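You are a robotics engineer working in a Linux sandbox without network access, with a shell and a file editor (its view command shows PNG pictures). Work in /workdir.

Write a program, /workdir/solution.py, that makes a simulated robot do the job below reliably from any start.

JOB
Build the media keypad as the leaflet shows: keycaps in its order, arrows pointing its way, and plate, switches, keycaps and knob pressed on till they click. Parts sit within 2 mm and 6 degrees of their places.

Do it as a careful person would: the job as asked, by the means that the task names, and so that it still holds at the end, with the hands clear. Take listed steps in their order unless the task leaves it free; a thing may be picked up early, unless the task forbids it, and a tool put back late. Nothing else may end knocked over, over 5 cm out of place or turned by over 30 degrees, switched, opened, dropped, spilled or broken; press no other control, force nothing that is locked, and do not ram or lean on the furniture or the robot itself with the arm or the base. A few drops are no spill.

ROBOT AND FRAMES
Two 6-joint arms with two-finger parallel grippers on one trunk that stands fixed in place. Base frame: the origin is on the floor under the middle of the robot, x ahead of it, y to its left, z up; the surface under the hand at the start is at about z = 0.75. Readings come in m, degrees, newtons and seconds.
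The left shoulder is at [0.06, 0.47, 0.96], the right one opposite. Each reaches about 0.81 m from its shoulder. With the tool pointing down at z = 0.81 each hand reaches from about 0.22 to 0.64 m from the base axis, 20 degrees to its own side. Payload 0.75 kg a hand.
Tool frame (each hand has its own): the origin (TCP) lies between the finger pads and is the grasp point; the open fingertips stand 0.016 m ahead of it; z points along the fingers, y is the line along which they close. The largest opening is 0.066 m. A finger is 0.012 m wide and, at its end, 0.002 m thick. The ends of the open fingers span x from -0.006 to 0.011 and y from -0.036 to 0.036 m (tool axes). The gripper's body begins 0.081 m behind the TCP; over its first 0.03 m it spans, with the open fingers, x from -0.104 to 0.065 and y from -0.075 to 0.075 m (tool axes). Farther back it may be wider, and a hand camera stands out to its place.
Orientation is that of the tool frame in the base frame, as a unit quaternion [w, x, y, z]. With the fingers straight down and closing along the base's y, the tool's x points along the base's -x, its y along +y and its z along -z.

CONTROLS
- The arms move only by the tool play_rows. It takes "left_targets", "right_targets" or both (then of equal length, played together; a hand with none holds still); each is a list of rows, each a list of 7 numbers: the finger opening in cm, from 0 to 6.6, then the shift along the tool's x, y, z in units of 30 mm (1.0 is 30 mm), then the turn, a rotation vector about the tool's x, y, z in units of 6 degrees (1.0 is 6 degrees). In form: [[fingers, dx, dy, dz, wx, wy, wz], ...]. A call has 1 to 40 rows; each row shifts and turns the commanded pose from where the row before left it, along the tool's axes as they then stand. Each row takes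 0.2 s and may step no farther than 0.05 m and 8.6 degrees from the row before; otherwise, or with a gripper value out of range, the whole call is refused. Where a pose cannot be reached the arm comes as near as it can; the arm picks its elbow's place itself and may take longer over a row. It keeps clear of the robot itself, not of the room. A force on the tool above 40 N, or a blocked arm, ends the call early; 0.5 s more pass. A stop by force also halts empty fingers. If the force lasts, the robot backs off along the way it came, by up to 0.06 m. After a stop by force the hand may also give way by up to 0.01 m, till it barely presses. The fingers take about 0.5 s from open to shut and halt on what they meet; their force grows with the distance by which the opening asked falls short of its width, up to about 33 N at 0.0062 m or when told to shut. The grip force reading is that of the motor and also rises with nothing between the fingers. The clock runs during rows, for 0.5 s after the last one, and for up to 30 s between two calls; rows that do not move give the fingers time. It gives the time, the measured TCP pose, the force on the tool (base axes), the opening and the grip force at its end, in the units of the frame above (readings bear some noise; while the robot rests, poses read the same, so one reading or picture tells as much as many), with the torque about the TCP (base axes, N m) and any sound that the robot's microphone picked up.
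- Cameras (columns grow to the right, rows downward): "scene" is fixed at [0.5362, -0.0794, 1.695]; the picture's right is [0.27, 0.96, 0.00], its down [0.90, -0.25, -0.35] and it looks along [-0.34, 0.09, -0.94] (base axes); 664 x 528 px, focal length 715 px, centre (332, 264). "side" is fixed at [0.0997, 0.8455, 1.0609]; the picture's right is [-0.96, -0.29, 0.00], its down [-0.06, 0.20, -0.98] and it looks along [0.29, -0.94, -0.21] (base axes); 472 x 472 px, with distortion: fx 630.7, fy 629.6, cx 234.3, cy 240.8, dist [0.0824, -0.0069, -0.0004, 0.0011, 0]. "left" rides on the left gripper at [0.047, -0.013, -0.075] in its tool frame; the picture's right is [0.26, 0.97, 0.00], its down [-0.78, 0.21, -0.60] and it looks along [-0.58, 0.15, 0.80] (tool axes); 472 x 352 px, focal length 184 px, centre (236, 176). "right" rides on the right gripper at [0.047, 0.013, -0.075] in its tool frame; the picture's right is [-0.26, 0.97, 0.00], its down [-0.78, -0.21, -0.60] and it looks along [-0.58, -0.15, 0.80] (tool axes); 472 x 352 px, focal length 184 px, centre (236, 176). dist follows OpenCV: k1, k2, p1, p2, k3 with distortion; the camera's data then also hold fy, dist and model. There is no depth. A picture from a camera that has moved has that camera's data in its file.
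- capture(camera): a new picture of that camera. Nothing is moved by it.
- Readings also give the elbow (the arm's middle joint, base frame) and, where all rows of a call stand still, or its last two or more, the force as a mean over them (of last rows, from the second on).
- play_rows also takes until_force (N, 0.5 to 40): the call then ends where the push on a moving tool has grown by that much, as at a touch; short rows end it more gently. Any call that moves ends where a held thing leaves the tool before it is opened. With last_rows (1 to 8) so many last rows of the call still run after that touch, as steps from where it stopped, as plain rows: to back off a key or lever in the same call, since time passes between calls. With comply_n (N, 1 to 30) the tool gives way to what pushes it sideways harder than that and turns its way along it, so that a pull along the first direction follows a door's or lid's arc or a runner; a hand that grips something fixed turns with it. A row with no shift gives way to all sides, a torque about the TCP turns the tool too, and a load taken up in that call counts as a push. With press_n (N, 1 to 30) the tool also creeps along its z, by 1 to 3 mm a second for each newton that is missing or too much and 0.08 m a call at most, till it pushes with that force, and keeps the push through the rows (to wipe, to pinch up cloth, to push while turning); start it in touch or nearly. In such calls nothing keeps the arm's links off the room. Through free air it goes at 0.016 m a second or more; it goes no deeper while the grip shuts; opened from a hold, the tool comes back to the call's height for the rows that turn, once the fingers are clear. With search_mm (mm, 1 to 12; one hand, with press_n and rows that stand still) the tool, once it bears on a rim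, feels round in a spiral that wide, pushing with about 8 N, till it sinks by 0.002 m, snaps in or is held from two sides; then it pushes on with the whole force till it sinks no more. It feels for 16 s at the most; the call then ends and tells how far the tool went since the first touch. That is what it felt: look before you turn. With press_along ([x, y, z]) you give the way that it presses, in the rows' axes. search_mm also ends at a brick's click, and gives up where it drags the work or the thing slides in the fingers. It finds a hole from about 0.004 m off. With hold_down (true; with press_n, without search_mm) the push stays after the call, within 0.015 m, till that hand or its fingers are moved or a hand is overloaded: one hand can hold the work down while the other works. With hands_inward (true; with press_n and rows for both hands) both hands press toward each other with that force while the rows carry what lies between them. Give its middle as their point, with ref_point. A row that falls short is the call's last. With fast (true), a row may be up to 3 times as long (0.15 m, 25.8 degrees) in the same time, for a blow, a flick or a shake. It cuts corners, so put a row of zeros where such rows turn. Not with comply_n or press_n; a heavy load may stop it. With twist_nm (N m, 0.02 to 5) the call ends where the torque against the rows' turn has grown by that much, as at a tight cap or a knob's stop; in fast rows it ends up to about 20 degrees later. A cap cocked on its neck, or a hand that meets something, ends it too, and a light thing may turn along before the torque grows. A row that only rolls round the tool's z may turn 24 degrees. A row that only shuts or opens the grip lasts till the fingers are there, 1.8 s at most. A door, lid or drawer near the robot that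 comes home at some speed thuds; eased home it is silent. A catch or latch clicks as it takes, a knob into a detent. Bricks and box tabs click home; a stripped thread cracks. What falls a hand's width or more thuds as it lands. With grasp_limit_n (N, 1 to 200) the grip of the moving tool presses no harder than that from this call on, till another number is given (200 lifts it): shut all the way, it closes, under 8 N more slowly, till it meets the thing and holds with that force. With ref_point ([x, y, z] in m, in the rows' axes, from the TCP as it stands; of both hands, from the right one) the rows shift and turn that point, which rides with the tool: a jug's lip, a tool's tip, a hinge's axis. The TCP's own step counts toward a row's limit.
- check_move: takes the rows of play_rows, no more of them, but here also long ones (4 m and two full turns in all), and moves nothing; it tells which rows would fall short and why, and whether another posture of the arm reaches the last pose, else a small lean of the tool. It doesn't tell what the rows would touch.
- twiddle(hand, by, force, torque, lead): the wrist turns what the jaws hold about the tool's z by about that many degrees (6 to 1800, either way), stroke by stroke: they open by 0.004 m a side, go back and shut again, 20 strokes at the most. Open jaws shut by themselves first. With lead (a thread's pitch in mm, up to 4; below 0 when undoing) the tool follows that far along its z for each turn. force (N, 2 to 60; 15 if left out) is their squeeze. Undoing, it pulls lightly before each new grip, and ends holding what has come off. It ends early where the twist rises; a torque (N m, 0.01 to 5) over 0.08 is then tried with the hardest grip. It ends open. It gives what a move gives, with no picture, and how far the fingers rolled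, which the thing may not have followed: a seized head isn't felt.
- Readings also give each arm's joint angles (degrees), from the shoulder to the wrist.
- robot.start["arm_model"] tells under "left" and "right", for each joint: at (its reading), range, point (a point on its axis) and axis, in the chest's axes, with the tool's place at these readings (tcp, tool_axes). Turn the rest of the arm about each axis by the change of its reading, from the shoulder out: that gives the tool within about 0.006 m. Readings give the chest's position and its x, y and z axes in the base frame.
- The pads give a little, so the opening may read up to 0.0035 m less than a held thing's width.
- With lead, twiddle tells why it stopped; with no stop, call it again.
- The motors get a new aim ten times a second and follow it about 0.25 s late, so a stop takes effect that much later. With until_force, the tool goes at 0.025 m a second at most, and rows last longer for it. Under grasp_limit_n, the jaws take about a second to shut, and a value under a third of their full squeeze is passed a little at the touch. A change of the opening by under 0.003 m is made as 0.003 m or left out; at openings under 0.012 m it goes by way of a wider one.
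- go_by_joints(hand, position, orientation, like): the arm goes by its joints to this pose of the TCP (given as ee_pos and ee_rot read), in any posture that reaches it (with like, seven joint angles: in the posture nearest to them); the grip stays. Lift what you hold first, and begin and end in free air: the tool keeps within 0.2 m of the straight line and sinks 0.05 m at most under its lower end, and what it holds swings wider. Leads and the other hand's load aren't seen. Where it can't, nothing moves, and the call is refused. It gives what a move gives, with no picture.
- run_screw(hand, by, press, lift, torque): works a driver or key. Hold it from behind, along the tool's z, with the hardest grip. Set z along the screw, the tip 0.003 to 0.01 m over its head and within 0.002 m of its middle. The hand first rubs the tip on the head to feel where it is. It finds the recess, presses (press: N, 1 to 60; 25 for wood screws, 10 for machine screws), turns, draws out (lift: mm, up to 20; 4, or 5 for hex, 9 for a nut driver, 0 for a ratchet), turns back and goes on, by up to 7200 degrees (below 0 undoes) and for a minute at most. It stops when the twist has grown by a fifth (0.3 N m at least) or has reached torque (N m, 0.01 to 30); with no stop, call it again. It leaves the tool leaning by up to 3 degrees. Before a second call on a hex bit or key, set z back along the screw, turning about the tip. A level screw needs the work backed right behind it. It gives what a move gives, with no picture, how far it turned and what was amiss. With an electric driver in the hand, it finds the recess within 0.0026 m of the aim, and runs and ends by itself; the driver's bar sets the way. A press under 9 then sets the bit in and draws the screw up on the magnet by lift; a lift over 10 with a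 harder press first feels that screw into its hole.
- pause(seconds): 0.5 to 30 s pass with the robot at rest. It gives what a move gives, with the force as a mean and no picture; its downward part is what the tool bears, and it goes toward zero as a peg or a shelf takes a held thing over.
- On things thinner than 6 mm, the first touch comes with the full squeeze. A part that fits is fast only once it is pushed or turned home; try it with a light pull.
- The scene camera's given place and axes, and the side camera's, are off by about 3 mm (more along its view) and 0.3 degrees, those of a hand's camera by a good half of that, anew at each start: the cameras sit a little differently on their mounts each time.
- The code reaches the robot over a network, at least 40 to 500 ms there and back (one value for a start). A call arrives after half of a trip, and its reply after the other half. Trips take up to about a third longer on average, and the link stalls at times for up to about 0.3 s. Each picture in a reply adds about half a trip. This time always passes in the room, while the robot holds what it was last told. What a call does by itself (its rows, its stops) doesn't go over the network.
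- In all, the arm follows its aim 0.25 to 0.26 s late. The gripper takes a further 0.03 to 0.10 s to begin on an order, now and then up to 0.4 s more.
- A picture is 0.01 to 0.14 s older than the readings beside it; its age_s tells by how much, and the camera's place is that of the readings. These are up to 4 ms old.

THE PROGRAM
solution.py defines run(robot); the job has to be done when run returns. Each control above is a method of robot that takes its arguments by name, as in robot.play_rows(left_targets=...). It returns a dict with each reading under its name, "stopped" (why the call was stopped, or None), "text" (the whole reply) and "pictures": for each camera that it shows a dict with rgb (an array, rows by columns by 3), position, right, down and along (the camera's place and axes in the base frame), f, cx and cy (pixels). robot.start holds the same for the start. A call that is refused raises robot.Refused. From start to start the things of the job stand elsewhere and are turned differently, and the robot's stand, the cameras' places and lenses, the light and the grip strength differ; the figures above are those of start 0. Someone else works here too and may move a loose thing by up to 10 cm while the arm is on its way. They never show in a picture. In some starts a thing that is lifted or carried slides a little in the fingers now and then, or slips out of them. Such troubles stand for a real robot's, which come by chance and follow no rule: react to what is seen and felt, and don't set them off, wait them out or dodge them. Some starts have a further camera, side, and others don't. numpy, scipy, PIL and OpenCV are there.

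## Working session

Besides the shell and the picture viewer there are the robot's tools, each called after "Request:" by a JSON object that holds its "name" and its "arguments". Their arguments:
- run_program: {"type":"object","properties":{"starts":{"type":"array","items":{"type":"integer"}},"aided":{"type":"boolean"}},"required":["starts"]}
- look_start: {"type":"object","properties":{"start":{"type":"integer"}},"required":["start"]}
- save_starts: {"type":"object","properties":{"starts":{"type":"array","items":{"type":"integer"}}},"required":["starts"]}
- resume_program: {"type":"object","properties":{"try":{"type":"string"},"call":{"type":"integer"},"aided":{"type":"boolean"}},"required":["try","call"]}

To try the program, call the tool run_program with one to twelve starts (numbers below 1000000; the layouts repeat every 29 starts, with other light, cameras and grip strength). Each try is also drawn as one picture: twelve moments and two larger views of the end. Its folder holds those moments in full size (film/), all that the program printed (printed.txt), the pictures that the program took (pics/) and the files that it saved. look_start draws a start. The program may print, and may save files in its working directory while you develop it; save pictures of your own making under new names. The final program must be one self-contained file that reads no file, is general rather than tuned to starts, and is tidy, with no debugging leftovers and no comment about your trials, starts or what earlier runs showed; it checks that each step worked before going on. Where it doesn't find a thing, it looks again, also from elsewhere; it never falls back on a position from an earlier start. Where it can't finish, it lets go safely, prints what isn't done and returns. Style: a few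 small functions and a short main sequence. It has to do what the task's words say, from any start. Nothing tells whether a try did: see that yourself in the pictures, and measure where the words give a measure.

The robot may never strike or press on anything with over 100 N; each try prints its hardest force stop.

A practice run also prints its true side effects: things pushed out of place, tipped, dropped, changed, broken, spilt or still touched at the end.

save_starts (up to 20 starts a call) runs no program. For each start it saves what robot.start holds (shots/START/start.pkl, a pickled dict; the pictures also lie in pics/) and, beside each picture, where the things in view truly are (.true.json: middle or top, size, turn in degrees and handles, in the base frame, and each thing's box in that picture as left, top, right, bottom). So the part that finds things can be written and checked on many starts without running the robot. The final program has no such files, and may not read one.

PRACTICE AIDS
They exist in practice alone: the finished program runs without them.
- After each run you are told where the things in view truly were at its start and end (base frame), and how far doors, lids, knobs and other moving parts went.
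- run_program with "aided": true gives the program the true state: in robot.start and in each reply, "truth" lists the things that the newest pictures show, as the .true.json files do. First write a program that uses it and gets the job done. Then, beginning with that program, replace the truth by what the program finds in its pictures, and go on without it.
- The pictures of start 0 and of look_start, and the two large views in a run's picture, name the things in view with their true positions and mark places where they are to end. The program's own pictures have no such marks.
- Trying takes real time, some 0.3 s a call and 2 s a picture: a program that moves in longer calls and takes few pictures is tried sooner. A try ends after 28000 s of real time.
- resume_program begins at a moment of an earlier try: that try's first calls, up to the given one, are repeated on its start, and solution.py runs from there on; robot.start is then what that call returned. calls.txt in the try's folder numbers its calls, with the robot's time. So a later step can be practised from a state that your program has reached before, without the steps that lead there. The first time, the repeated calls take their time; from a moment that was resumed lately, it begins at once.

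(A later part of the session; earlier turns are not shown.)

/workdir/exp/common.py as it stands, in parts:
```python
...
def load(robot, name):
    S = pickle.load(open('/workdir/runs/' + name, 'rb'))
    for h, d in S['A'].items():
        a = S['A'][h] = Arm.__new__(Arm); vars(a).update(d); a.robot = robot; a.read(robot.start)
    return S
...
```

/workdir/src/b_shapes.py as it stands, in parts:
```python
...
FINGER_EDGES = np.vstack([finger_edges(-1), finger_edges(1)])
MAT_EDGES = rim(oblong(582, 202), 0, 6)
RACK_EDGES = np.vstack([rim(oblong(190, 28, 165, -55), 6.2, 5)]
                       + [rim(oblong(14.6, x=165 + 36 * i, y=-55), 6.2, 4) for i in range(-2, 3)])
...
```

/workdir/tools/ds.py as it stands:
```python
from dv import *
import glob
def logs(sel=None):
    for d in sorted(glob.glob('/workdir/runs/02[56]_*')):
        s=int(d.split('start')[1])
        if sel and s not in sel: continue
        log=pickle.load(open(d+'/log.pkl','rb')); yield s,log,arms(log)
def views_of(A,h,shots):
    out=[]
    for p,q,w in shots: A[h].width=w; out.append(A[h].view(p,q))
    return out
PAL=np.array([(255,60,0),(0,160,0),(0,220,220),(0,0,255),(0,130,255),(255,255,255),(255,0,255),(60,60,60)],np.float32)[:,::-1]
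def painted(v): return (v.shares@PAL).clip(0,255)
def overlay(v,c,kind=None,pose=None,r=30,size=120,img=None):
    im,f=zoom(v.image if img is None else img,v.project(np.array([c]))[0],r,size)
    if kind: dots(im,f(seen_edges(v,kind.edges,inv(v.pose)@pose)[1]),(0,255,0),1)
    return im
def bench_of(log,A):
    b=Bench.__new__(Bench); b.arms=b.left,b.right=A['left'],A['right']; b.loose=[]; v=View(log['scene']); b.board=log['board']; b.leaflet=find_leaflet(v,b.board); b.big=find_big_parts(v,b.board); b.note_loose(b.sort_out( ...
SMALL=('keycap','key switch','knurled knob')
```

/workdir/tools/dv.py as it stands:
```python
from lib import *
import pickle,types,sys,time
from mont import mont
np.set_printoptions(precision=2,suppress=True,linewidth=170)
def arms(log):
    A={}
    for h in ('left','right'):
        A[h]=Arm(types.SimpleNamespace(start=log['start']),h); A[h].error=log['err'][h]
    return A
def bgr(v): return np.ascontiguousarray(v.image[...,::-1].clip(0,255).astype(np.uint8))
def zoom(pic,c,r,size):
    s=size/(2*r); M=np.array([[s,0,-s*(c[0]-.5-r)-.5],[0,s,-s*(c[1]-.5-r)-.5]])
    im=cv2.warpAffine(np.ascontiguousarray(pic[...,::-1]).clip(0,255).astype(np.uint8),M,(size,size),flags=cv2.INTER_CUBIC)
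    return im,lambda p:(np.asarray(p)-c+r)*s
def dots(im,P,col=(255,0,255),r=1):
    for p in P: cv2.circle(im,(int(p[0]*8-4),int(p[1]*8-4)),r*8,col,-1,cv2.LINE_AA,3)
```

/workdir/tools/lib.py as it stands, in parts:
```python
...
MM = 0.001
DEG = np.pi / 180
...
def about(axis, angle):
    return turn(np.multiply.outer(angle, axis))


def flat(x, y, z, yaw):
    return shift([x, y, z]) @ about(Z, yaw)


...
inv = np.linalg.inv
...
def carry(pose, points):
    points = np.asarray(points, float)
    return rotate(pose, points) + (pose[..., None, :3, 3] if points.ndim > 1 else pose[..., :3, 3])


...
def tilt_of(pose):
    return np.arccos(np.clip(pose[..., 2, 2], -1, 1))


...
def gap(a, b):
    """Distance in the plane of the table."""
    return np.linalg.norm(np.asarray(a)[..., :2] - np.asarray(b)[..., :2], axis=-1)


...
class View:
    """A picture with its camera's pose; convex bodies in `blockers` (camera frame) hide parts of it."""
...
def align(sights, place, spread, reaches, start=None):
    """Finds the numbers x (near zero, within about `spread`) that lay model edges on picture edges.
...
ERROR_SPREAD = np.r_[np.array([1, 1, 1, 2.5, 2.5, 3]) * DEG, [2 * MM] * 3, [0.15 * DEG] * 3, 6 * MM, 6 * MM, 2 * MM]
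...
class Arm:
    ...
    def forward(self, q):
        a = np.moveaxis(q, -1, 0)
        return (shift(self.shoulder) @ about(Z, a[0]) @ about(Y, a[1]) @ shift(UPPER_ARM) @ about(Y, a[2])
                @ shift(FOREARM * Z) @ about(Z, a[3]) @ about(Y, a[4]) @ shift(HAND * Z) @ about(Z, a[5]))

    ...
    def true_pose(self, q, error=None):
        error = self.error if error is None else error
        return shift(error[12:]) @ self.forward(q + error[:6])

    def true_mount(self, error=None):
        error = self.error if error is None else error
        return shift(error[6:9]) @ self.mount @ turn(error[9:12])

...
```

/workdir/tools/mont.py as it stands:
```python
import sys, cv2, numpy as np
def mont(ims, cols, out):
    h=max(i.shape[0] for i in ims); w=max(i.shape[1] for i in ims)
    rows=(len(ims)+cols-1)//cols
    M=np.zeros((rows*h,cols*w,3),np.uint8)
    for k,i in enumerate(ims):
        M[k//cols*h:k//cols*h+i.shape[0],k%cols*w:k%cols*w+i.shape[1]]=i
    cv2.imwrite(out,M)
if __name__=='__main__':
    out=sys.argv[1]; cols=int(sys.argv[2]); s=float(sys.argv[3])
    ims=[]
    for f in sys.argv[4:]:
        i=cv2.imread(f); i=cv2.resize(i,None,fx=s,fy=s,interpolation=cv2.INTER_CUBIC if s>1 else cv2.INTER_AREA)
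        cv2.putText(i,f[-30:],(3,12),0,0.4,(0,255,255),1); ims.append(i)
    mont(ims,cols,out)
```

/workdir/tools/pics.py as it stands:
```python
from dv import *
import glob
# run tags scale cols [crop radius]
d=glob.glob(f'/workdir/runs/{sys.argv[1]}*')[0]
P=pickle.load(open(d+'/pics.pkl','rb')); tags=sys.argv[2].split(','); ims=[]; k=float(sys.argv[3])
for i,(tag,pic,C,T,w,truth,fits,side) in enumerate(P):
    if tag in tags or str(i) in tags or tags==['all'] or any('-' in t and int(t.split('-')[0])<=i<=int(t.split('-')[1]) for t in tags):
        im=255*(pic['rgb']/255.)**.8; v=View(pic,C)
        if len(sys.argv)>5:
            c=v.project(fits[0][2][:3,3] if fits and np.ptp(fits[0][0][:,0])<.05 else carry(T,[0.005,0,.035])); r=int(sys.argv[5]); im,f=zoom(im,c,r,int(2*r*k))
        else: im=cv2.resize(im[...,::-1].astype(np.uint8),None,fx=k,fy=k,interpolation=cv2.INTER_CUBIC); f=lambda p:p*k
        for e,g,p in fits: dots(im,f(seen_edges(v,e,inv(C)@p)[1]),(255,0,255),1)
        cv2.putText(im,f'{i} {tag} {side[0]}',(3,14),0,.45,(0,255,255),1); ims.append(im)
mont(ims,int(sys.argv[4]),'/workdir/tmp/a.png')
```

Request:
{"name": "run_program", "arguments": {"starts": [8,16,19,21], "aided": true}}

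```text
start 8: the program ran to its end; ended at 678 s after 534 calls; force stops 0; side effects: none; picture: runs/029_start8/film.png
truly, at the start (base frame, m): keypad case middle [0.306, 0.196, 0.774], turned -162.0 degrees; keypad circuit board middle [0.375, 0.35, 0.779], turned -90.0 degrees; switch plate middle [0.285, 0.351, 0.771], turned -90.0 degrees; key switch middle [0.406, 0.105, 0.768], turned -66.0 degrees; key switch middle [0.237, 0.072, 0.768], turned 155.0 degrees; key switch middle [0.323, 0.123, 0.768], turned -108.0 degrees; key switch middle [0.36, -0.121, 0.768], turned -45.0 degrees; key switch middle [0.43, -0.055, 0.768], turned -45.0 degrees; keycap middle [0.359, 0.053, 0.765], turned 158.0 degrees; keycap middle [0.228, -0.092, 0.765], turned -178.0 degrees; keycap middle [0.37, -0.006, 0.765], turned 89.0 degrees; keycap middle [0.411, 0.042, 0.765], turned 180.0 degrees; keycap middle [0.272, 0.126, 0.765], turned 83.0 degrees; knurled knob middle [0.265, -0.136, 0.769], turned 34.0 degrees; project board middle [0.329, 0.156, 0.759], turned -90.0 degrees; precision screwdriver middle [0.573, -0.121, 0.756], turned -6.0 degrees
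truly, at the end (base frame, m): keypad case middle [0.304, 0.199, 0.774], turned -164.0 degrees; keypad circuit board middle [0.304, 0.199, 0.79], turned 16.0 degrees; switch plate middle [0.304, 0.199, 0.784], turned 16.0 degrees; key switch middle [0.252, 0.184, 0.789], turned 106.0 degrees; key switch middle [0.307, 0.2, 0.789], turned 16.0 degrees; key switch middle [0.289, 0.195, 0.789], turned 106.0 degrees; key switch middle [0.27, 0.189, 0.789], turned 16.0 degrees; key switch middle [0.325, 0.205, 0.789], turned -74.0 degrees; keycap middle [0.252, 0.184, 0.797], turned 16.0 degrees; keycap middle [0.27, 0.189, 0.797], turned 16.0 degrees; keycap middle [0.289, 0.195, 0.797], turned 16.0 degrees; keycap middle [0.307, 0.2, 0.797], turned -76.0 degrees; keycap middle [0.325, 0.205, 0.797], turned 16.0 degrees; knurled knob middle [0.354, 0.214, 0.796], turned -49.0 degrees; steel parts dish middle [0.386, 0.551, 0.771], turned 2.0 degrees; ruler middle [0.252, 0.654, 0.751], turned -90.0 degrees

start 16: the program ran to its end; ended at 248 s after 208 calls; force stops 0; side effects: kp switch1 is still touched; picture: runs/029_start16/film.png
truly, at the start (base frame, m): keypad case middle [0.276, 0.177, 0.774], turned -105.0 degrees; keypad circuit board middle [0.385, 0.355, 0.779], turned -90.0 degrees; switch plate middle [0.295, 0.355, 0.771], turned -90.0 degrees; key switch middle [0.246, 0.062, 0.768], turned 28.0 degrees; key switch middle [0.36, 0.104, 0.768], turned -97.0 degrees; key switch middle [0.318, -0.109, 0.768], turned 114.0 degrees; key switch middle [0.347, -0.005, 0.768], turned -83.0 degrees; key switch middle [0.24, 0.016, 0.768], turned -35.0 degrees; keycap middle [0.334, -0.057, 0.765], turned -163.0 degrees;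 keycap middle [0.238, -0.036, 0.765], turned 19.0 degrees; keycap middle [0.403, -0.145, 0.754], turned 180.0 degrees; keycap middle [0.428, 0.079, 0.765], turned -66.0 degrees; keycap middle [0.381, -0.033, 0.765], turned 63.0 degrees; knurled knob middle [0.244, -0.119, 0.769], turned -175.0 degrees; project board middle [0.34, 0.16, 0.759], turned -90.0 degrees; leaflet middle [0.561, 0.167, 0.883], turned -91.0 degrees
truly, at the end (base frame, m): keypad case middle [0.276, 0.176, 0.774], turned -105.0 degrees; keypad circuit board middle [0.277, 0.177, 0.79], turned -105.0 degrees; switch plate middle [0.276, 0.176, 0.784], turned -104.0 degrees; key switch middle [0.246, 0.062, 0.768], turned 28.0 degrees; key switch middle [0.29, 0.229, 0.793], turned 75.0 degrees; key switch middle [0.318, -0.109, 0.768], turned 114.0 degrees; key switch middle [0.347, -0.005, 0.768], turned -83.0 degrees; key switch middle [0.24, 0.016, 0.768], turned -35.0 degrees; keycap middle [0.334, -0.057, 0.765], turned -163.0 degrees; keycap middle [0.238, -0.036, 0.765], turned 19.0 degrees; keycap middle [0.403, -0.145, 0.754], turned 180.0 degrees; keycap middle [0.428, 0.079, 0.765], turned -66.0 degrees; keycap middle [0.381, -0.033, 0.765], turned 63.0 degrees; knurled knob middle [0.244, -0.119, 0.769], turned -175.0 degrees; project board middle [0.34, 0.16, 0.759], turned -90.0 degrees; leaflet middle [0.561, 0.167, 0.883], turned -91.0 degrees
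the switch would not go in

start 19: the program ran to its end; ended at 183 s after 124 calls; force stops 0; side effects: kp switch0 is still touched; picture: runs/029_start19/film.png
truly, at the start (base frame, m): keypad case middle [0.444, 0.155, 0.774], turned -90.0 degrees; keypad circuit board middle [0.435, 0.35, 0.779], turned -90.0 degrees; switch plate middle [0.345, 0.351, 0.771], turned -90.0 degrees; key switch middle [0.441, 0.046, 0.768], turned -146.0 degrees; key switch middle [0.458, -0.102, 0.768], turned -37.0 degrees; key switch middle [0.341, -0.191, 0.757], turned -1.0 degrees; key switch middle [0.302, 0.024, 0.768], turned 73.0 degrees; key switch middle [0.332, -0.081, 0.77], turned -90.0 degrees; keycap middle [0.396, 0.043, 0.765], turned 129.0 degrees; keycap middle [0.404, -0.033, 0.765], turned 132.0 degrees; keycap middle [0.396, 0.086, 0.765], turned 37.0 degrees; keycap middle [0.355, 0.126, 0.765], turned -95.0 degrees; keycap middle [0.297, -0.09, 0.765], turned -30.0 degrees; knurled knob middle [0.385, -0.131, 0.769], turned 67.0 degrees; project board middle [0.389, 0.155, 0.759], turned -90.0 degrees; leaflet middle [0.618, 0.16, 0.883], turned -90.0 degrees
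truly, at the end (base frame, m): keypad case middle [0.444, 0.155, 0.774], turned -90.0 degrees; keypad circuit board middle [0.444, 0.155, 0.79], turned 90.0 degrees; switch plate middle [0.444, 0.155, 0.784], turned 90.0 degrees; key switch middle [0.441, 0.046, 0.769], turned -146.0 degrees; key switch middle [0.458, -0.102, 0.768], turned -37.0 degrees; key switch middle [0.341, -0.191, 0.757], turned -1.0 degrees; key switch middle [0.302, 0.024, 0.768], turned 73.0 degrees; key switch middle [0.332, -0.081, 0.77], turned -90.0 degrees; keycap middle [0.396, 0.043, 0.765], turned 129.0 degrees; keycap middle [0.404, -0.033, 0.765], turned 132.0 degrees; keycap middle [0.396, 0.086, 0.765], turned 37.0 degrees; keycap middle [0.355, 0.126, 0.765], turned -95.0 degrees; keycap middle [0.297, -0.09, 0.765], turned -30.0 degrees; knurled knob middle [0.385, -0.13, 0.769], turned 67.0 degrees; project board middle [0.389, 0.156, 0.759], turned -90.0 degrees; leaflet middle [0.618, 0.16, 0.883], turned -90.0 degrees
the switch is not in the left hand as it should be

start 21: the program ran to its end; ended at 372 s after 254 calls; force stops 0; side effects: kp switch1 is still touched; picture: runs/029_start21/film.png
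truly, at the start (base frame, m): keypad case middle [0.39, 0.032, 0.774], turned 139.0 degrees; keypad circuit board middle [0.484, 0.207, 0.779], turned -90.0 degrees; switch plate middle [0.394, 0.207, 0.771], turned -90.0 degrees; key switch middle [0.522, -0.212, 0.768], turned -40.0 degrees; key switch middle [0.454, -0.085, 0.768], turned -66.0 degrees; key switch middle [0.346, -0.069, 0.768], turned -150.0 degrees; key switch middle [0.406, -0.147, 0.768], turned 176.0 degrees; key switch middle [0.359, -0.192, 0.768], turned -112.0 degrees; keycap middle [0.538, -0.269, 0.765], turned -36.0 degrees; keycap middle [0.488, -0.195, 0.765], turned -5.0 degrees; keycap middle [0.452, -0.275, 0.765], turned -75.0 degrees; keycap middle [0.404, -0.278, 0.765], turned 106.0 degrees; keycap middle [0.532, -0.17, 0.765], turned -12.0 degrees; knurled knob middle [0.425, -0.209, 0.769], turned -148.0 degrees; project board middle [0.439, 0.012, 0.759], turned -90.0 degrees; leaflet middle [0.668, 0.01, 0.883], turned -90.0 degrees
truly, at the end (base frame, m): keypad case middle [0.416, 0.053, 0.774], turned 30.0 degrees; keypad circuit board middle [0.415, 0.053, 0.79], turned 30.0 degrees; switch plate middle [0.416, 0.053, 0.784], turned 30.0 degrees; key switch middle [0.523, -0.212, 0.768], turned -40.0 degrees; key switch middle [0.373, 0.028, 0.794], turned -149.0 degrees; key switch middle [0.346, -0.069, 0.768], turned -150.0 degrees; key switch middle [0.406, -0.147, 0.768], turned 176.0 degrees; key switch middle [0.359, -0.192, 0.768], turned -112.0 degrees; keycap middle [0.539, -0.269, 0.765], turned -36.0 degrees; keycap middle [0.488, -0.195, 0.765], turned -5.0 degrees; keycap middle [0.453, -0.275, 0.765], turned -75.0 degrees; keycap middle [0.405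, -0.278, 0.765], turned 106.0 degrees; keycap middle [0.532, -0.17, 0.765], turned -12.0 degrees; knurled knob middle [0.426, -0.209, 0.769], turned -148.0 degrees; project board middle [0.439, 0.012, 0.759], turned -90.0 degrees; leaflet middle [0.668, 0.01, 0.883], turned -90.0 degrees
the switch would not go in
```

```bash
cd /workdir; sed -n '/> insert/,$p' runs/029_start16/out.txt | cut -c1-120 | head -60; echo; sed -n '/> fit_small/,$p' runs/029_start19/out.txt | cut -c1-150| head -20; echo;  sed -n '/> insert/,$p' runs/029_start21/out.txt | grep -v "slide\|> lower"| cut -c1-120 | head -40; cd tools;  python3 pics.py 029_start16 insert 2 5 70; cp ../tmp/a.png ../tmp/b.png;  python3 pics.py 029_start21 insert 2 5 70
```

```text
  > insert #114 t146  switch -54.100
   measure_held pic12 q0.29 [0.1 0.3 0.5 5.0 0.0 0.2]
   insert pic12 q0.58 [0.2 -0.8 0.4 -0.0 -0.2 0.1]
   > lower #117 t152 left 5
    settle 5 [-0.2 -0.1 0.3 0.0 0.0 0.3]
    slide [-0.3 0.7 -2.1 -0.2 -0.0 0.1] F [-0.6  0.1  8.9]
    slide [0.2 0.9 -5.7 -0.2 -0.0 0.1] F [-2.   1.  15.2]
   < lower 4.735
   measure_held pic13 q0.34 [-0.1 0.1 0.4 1.0 0.1 -0.3]
   insert pic13 q0.68 [-0.4 -0.0 -0.2 -0.1 0.1 -0.0]
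   > lower #126 t161 left 5
    settle 2 [-0.5 0.0 0.0 0.0 0.2 0.2]
    slide [0.3 -0.6 -2.4 0.0 0.0 0.1] F [-1.3  1.4  9.8]
    slide [0.9 -0.4 -5.1 0.0 0.2 0.1] F [-3.4  1.5 16.7]
   < lower 4.169
   measure_held pic14 q0.39 [0.0 -0.2 0.0 -0.5 0.1 0.1]
   insert pic14 q0.70 [0.3 -0.3 -0.1 -0.1 0.0 0.0]
   > lower #132 t167 left 5
    settle 3 [0.0 0.1 0.1 0.2 0.1 -0.0]
    slide [-0.1 1.5 -1.3 -0.2 0.1 0.1] F [0.8 0.3 9.7]
    slide [0.4 1.6 -5.3 -0.2 0.1 -0.0] F [-1.4  3.6 21.6]
   < lower 4.259
   measure_held pic15 q0.35 [0.1 -0.2 0.2 -0.6 -0.2 0.6]
   insert pic15 q0.70 [0.1 0.5 0.2 -0.1 -0.0 -0.0]
   > lower #139 t174 left 5
    settle 5 [-1.1 0.9 -0.5 -0.2 -0.2 -0.1]
    slide [-0.6 1.3 -1.5 -0.3 -0.2 -0.6] F [ 2.3 -2.3 11.3]
    slide [-0.3 1.4 -5.2 -0.4 -0.1 -0.3] F [-1.2  1.4 19.9]
   < lower 4.191
   measure_held pic16 q0.39 [-0.1 0.1 0.0 0.3 0.1 -0.1]
   insert pic16 q0.72 [-0.4 -0.4 0.2 -0.0 -0.0 -0.1]
   > lower #148 t183 left 5
    settle 5 [-0.1 -0.1 0.1 0.0 -0.1 -0.0]
    slide [0.9 -0.2 -0.9 -0.3 -0.1 0.1] F [0.  0.6 8.2]
    slide [1.0 0.1 -4.8 -0.1 0.1 0.1] F [-7.2  8.3 16.9]
   < lower 3.840
   measure_held pic17 q0.35 [0.0 -0.0 0.1 0.0 0.1 0.1]
   insert pic17 q0.72 [0.4 0.5 -0.4 -0.1 0.0 0.1]
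   > lower #157 t192 left 5
    settle 3 [0.5 0.1 -0.1 0.1 0.2 0.2]
    slide [0.3 -0.4 -1.6 0.1 0.0 0.2] F [-0.1 -0.3  7.1]
    slide [0.8 -0.3 -5.5 -0.1 -0.1 0.2] F [-1.   0.7 18.5]
   < lower 4.577
   measure_held pic18 q0.42 [0.2 0.7 -0.6 2.2 -0.5 0.7]
   insert pic18 q0.73 [-0.4 -0.6 -0.0 -0.1 0.1 -0.1]
   > lower #164 t199 left 5
    settle 5 [-1.0 0.6 -0.5 0.1 -0.0 -0.2]
    slide [0.3 0.1 -1.0 0.2 0.1 -0.0] F [ 0.3 -1.1  5.8]
    slide [0.9 0.2 -4.9 0.2 0.1 -0.0] F [-1.2  2.4 14.1]
   < lower 3.962
   measure_held pic19 q0.38 [-0.2 -0.2 0.0 -0.8 0.2 -0.5]
   insert pic19 q0.75 [0.5 1.0 0.3 -0.0 -0.1 0.1]
   > lower #173 t207 left 5
    settle 2 [0.5 -0.3 -0.4 0.1 0.0 -0.1]
    slide [0.0 0.0 -0.8 0.0 -0.2 -0.1] F [ 1.7 -1.2  8.9]
    slide [0.5 0.0 -4.3 -0.2 0.0 0.4] F [-0.4  1.6 16.9]
   < lower 3.363
   push 14 [0.2 -0.4 0.3 0.1 -0.7 -1.0] F [-0.6  2.7 11.7]
   push 20 [0.3 -0.4 0.5 0.4 -0.8 -1.2] F [ 3.1 -1.  15.6]
   push 26 [0.6 -0.4 0.9 0.3 -1.1 -1.4] F [ 5.   0.6 21.5]

 > fit_small #104 t152  switch -54.100
  > inspect #104 t152  Thing(None [355. 126. 767.])
   pic8 white  1.05 T0 | white  1.05 T0 | white  0.88 T0 | white  0.88 T0 | white  0.88 T0
  < Thing(white keycap [357. 128. 765.] T0) True
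  > inspect #108 t157  Thing(None [441.  46. 767.])
   pic10 switch 0.71 T1 | switch 0.71 T1 | switch 0.71 T1 | switch 0.67 T0 | switch 0.66 T0
  < Thing(switch [442.  47. 772.] T1) True
  > choose_grasp #112 t165  Thing(switch [442.  47. 772.] T1)
  < choose_grasp left [3.5 0.0 23.0 0.0 180.0 0.0] True
  > pick_up #112 t165  left Thing(switch [442.  47. 772.] T1)
   pick_up pic11 q0.45 [-0.9 0.2 0.0 0.5 0.3 0.8]
   settle 4 [0.7 0.6 0.4 -0.1 0.0 -0.4]
   slide [-1.2 0.6 -2.4 0.1 -0.2 -0.3] F [-7.1  8.7  2.5]
   settle 1 [-0.1 0.6 -1.3 -0.0 0.1 0.1]
   width 0.0026
   TROUBLE the switch is not in the left hand as it should be
 end #124 t183 cpu 7 pics 12

  > insert #159 t253  switch -54.100
   measure_held pic18 q0.57 [0.1 -0.4 -0.5 -1.4 -0.5 -0.4]
   insert pic18 q0.31 [1.5 -0.6 -0.3 -0.0 -0.1 -0.6]
    settle 5 [0.4 0.0 -0.5 0.2 0.1 -0.1]
   < lower 3.238
   push 14 [-0.1 -0.0 0.1 0.0 0.0 -0.0] F [ 3.  -5.6 11.1]
   push 20 [-0.0 0.0 0.1 0.2 -0.2 0.1] F [ 1.7 -3.5 16. ]
   push 26 [-0.0 0.0 0.2 -0.1 -0.1 0.1] F [ 1.9 -2.8 19.2]
   push 32 [0.2 0.3 0.3 -0.3 -0.3 0.4] F [-0.9 -0.5 26.5]
   push 0 [1.4 -0.5 -1.7 -0.3 0.1 0.3] F [-5.9  9.1 -0.7]
   measure_held pic19 q0.60 [0.3 -0.5 -0.2 -2.7 0.2 0.3]
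   insert pic19 q0.30 [0.1 -0.2 -0.3 -0.0 0.1 0.1]
    settle 5 [0.3 0.4 -0.5 -0.1 0.2 -0.1]
   < lower 3.158
   push 14 [-0.1 0.1 0.0 -0.1 -0.2 0.4] F [ 4.3 -8.4 12.4]
   push 20 [0.2 0.2 -0.0 0.0 -0.7 0.7] F [ 1.  -2.8 15.3]
   push 26 [0.2 0.2 0.1 0.1 -0.9 0.9] F [ 3.5 -8.  23.3]
   push 32 [0.6 0.2 0.2 -0.0 -1.4 1.3] F [-2.7  0.8 25.1]
   push 0 [1.5 0.3 -0.2 0.0 -0.1 0.4] F [ 0.3 -0.2 -1.5]
   measure_held pic20 q0.63 [0.0 -0.1 -0.2 -0.2 0.1 0.3]
   insert pic20 q0.29 [0.0 0.3 -0.3 -0.0 -0.1 0.0]
    settle 5 [-0.4 -0.8 -2.0 0.2 -0.2 -0.2]
   < lower 3.345
   push 14 [0.1 -0.3 -0.1 0.1 -0.2 0.1] F [ 2.  -5.4 11.1]
   push 20 [0.1 -0.3 -0.0 0.2 -0.8 0.6] F [ 4.6 -7.1 17.1]
   push 26 [0.1 -0.3 0.0 0.2 -0.9 0.7] F [-1.3 -0.3 19.9]
   push 32 [0.2 -0.3 0.1 0.1 -1.4 1.1] F [ 2.2 -4.5 28.1]
   push 0 [1.4 0.2 -0.2 -0.0 -0.0 0.0] F [-0.9  1.4 -1.2]
   measure_held pic21 q0.63 [-0.1 0.2 0.2 0.8 0.2 0.1]
   insert pic21 q0.30 [0.4 -0.5 -0.3 -0.0 -0.0 -0.0]
    settle 2 [-0.3 0.3 -0.8 -0.1 -0.2 -0.3]
   < lower 4.083
   measure_held pic22 q0.62 [0.0 0.0 -0.0 0.1 0.1 -0.0]
   insert pic22 q0.31 [0.1 0.7 -0.5 0.0 0.2 0.2]
    settle 5 [-0.0 0.3 0.1 0.0 0.0 -0.0]
   < lower 4.380
   measure_held pic23 q0.62 [0.0 -0.1 -0.0 -0.6 -0.1 -0.0]
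   insert pic23 q0.31 [0.5 0.1 -0.3 -0.0 0.1 0.1]
    settle 5 [0.4 -0.5 -0.1 0.2 0.1 0.1]
   < lower 4.427
```

View /workdir/tmp/b.png

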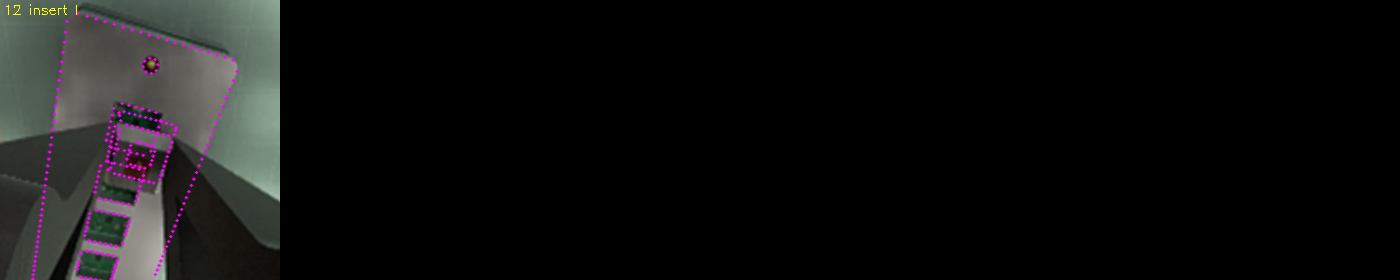

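View /workdir/tmp/a.png

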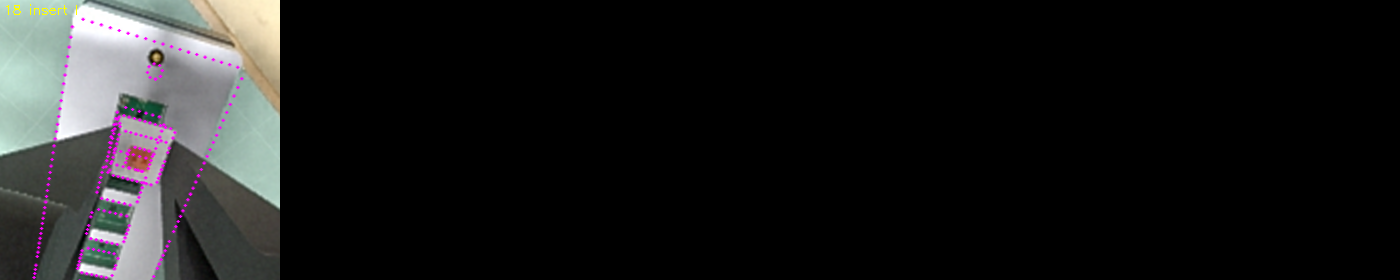

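```bash
cd /workdir/tools; python3 pics.py 029_start16 9-14 4 6 28; cat > t_x.py <<'E'
from dv import *
import glob
for run in sys.argv[1:]:
  d=glob.glob(f'/workdir/runs/{run}*')[0]
  for i,(tag,pic,C,T,w,truth,fits,side) in enumerate(pickle.load(open(d+'/pics.pkl','rb'))):
    for e,g,p in fits[:1]:
        c=p[:3,3]; near=[t for t in truth if gap(t['centre'],c)<.025 and (t['size'][0]>.1)==(np.ptp(e[:,0])>.05)]
        if near and i<30:
            t=max(near,key=lambda t:t['centre'][2]); print(i,tag,t['name'],t['tilt'],'est tilt %.0f'%(tilt_of(p)/DEG),'truth-est',(np.r_[t['centre'][:2],t['foot_top_z'][0]]-c)/MM,'in tool',carry(inv(T),t['centre'])/MM,w)
E
python3 t_x.py 029_start16 029_start21
```

```text
0 measure_big keypad case 0 est tilt 0 truth-est [-10.03  -4.91  -0.45] in tool [-40.59 -15.03  45.11] 0.0621
1 measure_big keypad circuit board 0 est tilt 0 truth-est [-9.58 -4.39 -0.44] in tool [-37.25 -16.47  47.6 ] 0.0621
2 measure_big keypad circuit board 1 est tilt 1 truth-est [-8.74 -5.45 -0.43] in tool [-4.98 -7.08  2.  ] 0.0387
3 measure_big keypad circuit board 0 est tilt 0 truth-est [-10.79  -4.06  -0.03] in tool [-38.98  -8.5   38.47] 0.0618
4 measure_big switch plate 0 est tilt 0 truth-est [-9.79 -4.53 -0.74] in tool [-39.67 -15.61  52.34] 0.0618
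5 measure_big switch plate 0 est tilt 0 truth-est [-9.75 -4.28 -0.97] in tool [-3.21 -8.38 13.98] 0.0454
7 inspect keycap 0 est tilt 0 truth-est [-9.93 -4.69 -0.57] in tool [-4.81  0.8  50.48] 0.0454
9 inspect key switch 0 est tilt 1 truth-est [-10.27  -3.37   0.75] in tool [-0.71 -5.77 42.02] 0.0454
10 pick_up key switch 0 est tilt 1 truth-est [-9.96 -2.12  0.72] in tool [ 8.96  7.93 37.04] 0.0334
11 pick_up key switch 0 est tilt 0 truth-est [-10.05  -1.48   1.51] in tool [ 5.76  9.83 13.99] 0.0144
12 insert key switch 1 est tilt 5 truth-est [-10.25  -7.05   0.27] in tool [-6.37 -8.18 13.65] 0.0144
13 lower key switch 4 est tilt 1 truth-est [-10.18  -7.61   0.6 ] in tool [-6.17 -7.94 12.14] 0.0144
14 lower key switch 0 est tilt 0 truth-est [-10.3   -7.13   1.87] in tool [-5.35 -8.21 11.77] 0.0144
15 lower key switch 0 est tilt 1 truth-est [-10.32  -7.43   1.01] in tool [-5.48 -8.34 12.46] 0.0144
16 lower key switch 1 est tilt 0 truth-est [-10.25  -7.86   0.97] in tool [-6.24 -7.85 12.49] 0.0144
17 lower key switch 1 est tilt 0 truth-est [-11.05  -7.32   1.6 ] in tool [-5.62 -8.86 10.81] 0.0144
18 lower key switch 1 est tilt 2 truth-est [-10.17  -7.55   2.31] in tool [-6.41 -8.19 11.67] 0.0144
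19 lower key switch 2 est tilt 1 truth-est [-11.04  -7.02   1.31] in tool [-5.6  -8.81 11.28] 0.0144
20 lower key switch 5 est tilt 1 truth-est [-10.62  -7.46   2.48] in tool [-5.65 -8.19 10.43] 0.0144
21 lower key switch 6 est tilt 1 truth-est [-10.43  -7.08   1.38] in tool [-5.71 -7.91 10.58] 0.0144
0 measure_big keypad case 0 est tilt 0 truth-est [ 3.66  1.29 -0.71] in tool [-30.84   3.43  44.23] 0.0622
1 measure_big keypad case 2 est tilt 2 truth-est [ 3.06  1.27 -2.14] in tool [6.05 0.06 6.81] 0.0459
2 measure_big keypad case 0 est tilt 0 truth-est [ 3.85  0.95 -0.64] in tool [-33.53  -5.02  48.81] 0.0618
3 measure_big keypad circuit board 0 est tilt 0 truth-est [ 1.69  2.86 -0.19] in tool [-40.2   -1.44  41.35] 0.0618
4 measure_big keypad circuit board 2 est tilt 2 truth-est [ 2.78  1.58 -3.45] in tool [7.87 0.02 5.05] 0.0389
5 measure_big keypad circuit board 0 est tilt 0 truth-est [ 1.59  0.55 -3.84] in tool [-35.83  -0.81  47.9 ] 0.0618
6 measure_big switch plate 0 est tilt 0 truth-est [ 2.44  1.81 -1.24] in tool [-43.5    2.21  58.72] 0.0618
7 measure_big switch plate 1 est tilt 1 truth-est [ 2.43  2.05 -1.45] in tool [ 5.87 -0.61 15.46] 0.0455
9 inspect keycap 0 est tilt 0 truth-est [2.54 0.8  0.08] in tool [ 3.42 -3.49 54.51] 0.0451
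11 inspect key switch 0 est tilt 0 truth-est [ 3.66  1.39 -1.12] in tool [11.35 -3.17 52.84] 0.0451
12 pick_up key switch 0 est tilt 0 truth-est [ 4.42  1.93 -1.04] in tool [ 0.33  6.01 39.71] 0.0333
13 pick_up key switch 1 est tilt 2 truth-est [ 4.57  1.44 -1.28] in tool [ 3.51  4.36 13.43] 0.0144
15 inspect key switch 0 est tilt 4 truth-est [ 3.35  0.85 -3.38] in tool [ 1.03  1.35 53.84] 0.0455
16 pick_up key switch 0 est tilt 4 truth-est [ 1.75  0.38 -3.22] in tool [ 5.93 -1.85 44.09] 0.0333
17 pick_up key switch 1 est tilt 3 truth-est [ 0.78  0.43 -2.67] in tool [ 4.83 -1.41 18.5 ] 0.0137
18 insert key switch 4 est tilt 1 truth-est [ 3.53  2.61 -2.32] in tool [-0.92 -0.08 18.71] 0.0137
19 lower key switch 3 est tilt 3 truth-est [ 3.1   2.28 -1.65] in tool [-0.73  0.05 18.18] 0.0137
20 lower key switch 0 est tilt 1 truth-est [ 4.06  2.25 -0.94] in tool [-1.32 -0.49 17.42] 0.0133
21 lower key switch 1 est tilt 1 truth-est [ 3.92  3.33 -1.31] in tool [-1.52  0.57 17.53] 0.0133
22 lower key switch 0 est tilt 1 truth-est [ 4.29  2.78 -0.24] in tool [-1.67 -0.13 17.56] 0.0133
23 lower key switch 0 est tilt 1 truth-est [ 3.4   2.57 -1.02] in tool [-0.91  0.16 18.39] 0.0133
24 lower key switch 1 est tilt 1 truth-est [ 3.21  2.4  -0.8 ] in tool [-0.57  0.06 17.44] 0.0133
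25 lower key switch 0 est tilt 1 truth-est [ 3.11  2.28 -0.85] in tool [-0.54  0.06 17.41] 0.0133
26 lower key switch 1 est tilt 0 truth-est [ 4.44  2.21 -1.2 ] in tool [-1.58 -0.6  17.54] 0.0133
27 lower key switch 1 est tilt 0 truth-est [ 3.43  2.7  -0.86] in tool [-0.91  0.31 18.26] 0.0133
```

View /workdir/tmp/a.png

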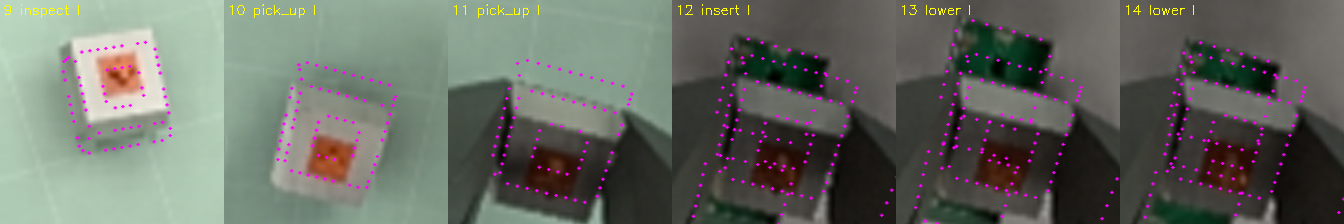

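```bash
cd /workdir/tools; cat > t_grav.py <<'E'
from ds import *
from multiprocessing import Pool
def loads(arm,q):
    a=np.moveaxis(q,-1,0); s2,s23=np.sin(a[1]),np.sin(a[1]+a[2]); T=arm.forward(q); z=T[...,:3,2]
    F3=about(Z,a[0])@about(Y,a[1]+a[2]); ax4=F3[...,:3,2]; ax5=(F3@about(Z,a[3]))[...,:3,1]; m=np.cross(z,-Z)
    t4,t5=(m*ax4).sum(-1),(m*ax5).sum(-1); h=(m*F3[...,:3,1]).sum(-1)
    t3=s23*.75+.25*h; t2=.5*np.sin(a[1]+.196)+.5*t3
    return np.stack([0*s2,t2,t3,t4,t5,0*s2],-1)
def one(s):
  out=[]
  for s,log,A in logs([s]):
    b=bench_of(log,A)
    for h,arm in A.items():
        if (s,h)==(34,'right'): continue
        shots=[(p,q,.066) for p,q in log['cal'][h]]+[x for hh,t,sh,n in log['close'] if hh==h for x in sh]
        V=views_of(A,h,shots); Q=np.array([q for _,q,_ in shots]); L=loads(arm,Q); L[:,1:3]-=L[:10,1:3].mean(0)
        fingers=View(dict(shots[0][0],rgb=np.percentile([p['rgb'] for p,_,_ in shots[:10]],80,axis=0)))
        marks=[(MAT_EDGES,b.board),(RACK_EDGES,b.board)]+[(p.edges,p.pose) for p in b.big]
        sights=[(fingers,FINGER_EDGES)]+[(v,e) for e,_ in marks for v in V]; res=[]
        for g in (0,1):
            spread=np.r_[ERROR_SPREAD,[0]*6,[3*MM,3*MM,DEG]*3,np.array([0,2,2,2,2,0])*DEG*g]+1e-9
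            def place(x):
                cams=inv(arm.true_pose(Q+L*x[30:],x[:15])@arm.true_mount(x[:15])); P=[p@flat(dx,dy,0,yaw) for (_,p),(dx,dy,yaw) in zip(marks,x[15:30].reshape(-1,3))]
                return np.concatenate([[inv(arm.true_mount(x[:15]))]]+[cams@p for p in P])
            x=np.r_[log['err'][h],np.zeros(21)]; x,q=align(sights,place,spread,(7,5,4,3,2,2,1.5),x); res.append(q)
        out.append('%d %s n%d q %.2f -> %.2f c %s off %s'%(s,h[0],len(V),*res,x[31:35]/DEG,x[:6]/DEG))
  return out
if __name__=='__main__':
  for l in sum(Pool(2).map(one,[29,31,33,34,36,39,41,42,49,51,53,55]),[]): print(l)
E
sed -i 's/^def bench_of.*/def bench_of(log,A):/; s/^    b=Bench.__new__(Bench); b.arms.*/    b=Bench(types.SimpleNamespace(start=log["start"])); b.arms=b.left,b.right=A["left"],A["right"]; v=View(log["scene"]); b.board=log["board"]; b.leaflet=find_leaflet(v,b.board); b.note_big(v); b.note_loose(v,70*DEG); return b/' ds.py; time python3 t_grav.py
```

```text
29 l n19 q 0.55 -> 0.55 c [ 0.22 -0.06 -0.29 -0.15] off [ 0.4  -0.2   0.29 -1.66 -0.34 -2.79]
29 r n25 q 0.64 -> 0.65 c [ 0.14 -0.03 -0.33 -0.2 ] off [-0.41 -0.41 -0.25  1.47 -0.39 -0.14]
31 l n17 q 0.59 -> 0.60 c [-0.02 -1.1  -0.27  0.3 ] off [-0.52  0.43 -0.49  1.81  0.34  1.06]
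31 r n30 q 0.52 -> 0.54 c [-0.07 -0.45 -0.89  0.3 ] off [-0.24  0.09 -0.64  1.18 -1.   -4.16]
33 l n10 q 0.59 -> 0.60 c [ 0.74 -0.53 -0.05  0.  ] off [-1.77  0.25  0.46  6.36 -2.75  0.61]
33 r n34 q 0.50 -> 0.51 c [ 0.28 -0.85 -0.38  0.26] off [-0.17 -0.61  0.72  1.7  -1.14  3.61]
34 l n12 q 0.53 -> 0.54 c [ 0.78 -1.3  -0.15  0.08] off [ 0.08  0.01  0.13  0.1  -1.4  -8.05]
36 l n14 q 0.55 -> 0.56 c [ 0.75 -0.26 -0.32  0.21] off [ 0.47 -0.34  0.78 -1.19 -0.02  1.71]
36 r n30 q 0.47 -> 0.47 c [ 0.16 -0.51 -0.21 -0.01] off [ 1.01  0.05 -0.08 -2.15 -1.09  1.98]
39 l n30 q 0.64 -> 0.65 c [ 0.15 -0.13 -0.43 -0.2 ] off [ 0.49 -0.12 -0.3  -1.53 -1.15  0.91]
39 r n14 q 0.69 -> 0.70 c [ 0.4  -0.6  -0.22  0.1 ] off [ 0.17  0.24  0.27 -0.91 -0.63 -1.82]
41 l n19 q 0.64 -> 0.65 c [ 0.28 -0.44 -0.46  0.08] off [-0.61  0.01  0.53  1.09 -0.89  2.72]
41 r n25 q 0.56 -> 0.57 c [-0.46 -0.04 -0.01  0.07] off [-1.15  0.24 -0.53  3.03 -2.2   2.52]
42 l n12 q 0.56 -> 0.57 c [ 0.17  0.24 -0.45 -0.07] off [-0.38 -0.02  0.62  2.    0.06  1.8 ]
42 r n32 q 0.61 -> 0.62 c [ 0.48 -0.9  -0.04  0.32] off [-0.25 -0.15  0.08  1.7   0.3  -0.71]
49 l n27 q 0.61 -> 0.62 c [-0.1   0.08 -0.1  -0.01] off [ 0.42 -0.09 -0.08 -0.93  1.74  0.83]
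49 r n20 q 0.73 -> 0.74 c [-0.69  0.21  0.01 -0.13] off [ 1.34  0.31 -0.29 -4.21 -0.17 -2.32]
51 l n21 q 0.72 -> 0.72 c [-0.03  0.1  -0.19 -0.24] off [-0.05 -0.03 -0.22  0.23 -1.83  0.95]
51 r n24 q 0.70 -> 0.70 c [ 0.1  -0.13 -0.04  0.08] off [-0.02  0.04 -0.25  0.32  1.71  2.88]
53 l n17 q 0.57 -> 0.58 c [-0.01 -0.09 -0.28  0.1 ] off [-0.41  0.33 -0.25  1.89  0.4  -0.11]
53 r n28 q 0.56 -> 0.57 c [ 0.73 -0.48 -0.15 -0.02] off [ 0.55 -0.21  0.16 -1.36 -0.19 -5.15]
55 l n24 q 0.56 -> 0.57 c [ 0.21 -0.1  -0.2   0.16] off [-0.93  0.37  0.04  3.2   0.15 -3.52]
55 r n20 q 0.63 -> 0.65 c [ 0.19  0.03 -0.38 -0.03] off [ 0.01 -0.06  0.12  1.03  0.92  0.03]
real	1m12.852s
user	2m23.443s
sys	0m0.939s
```

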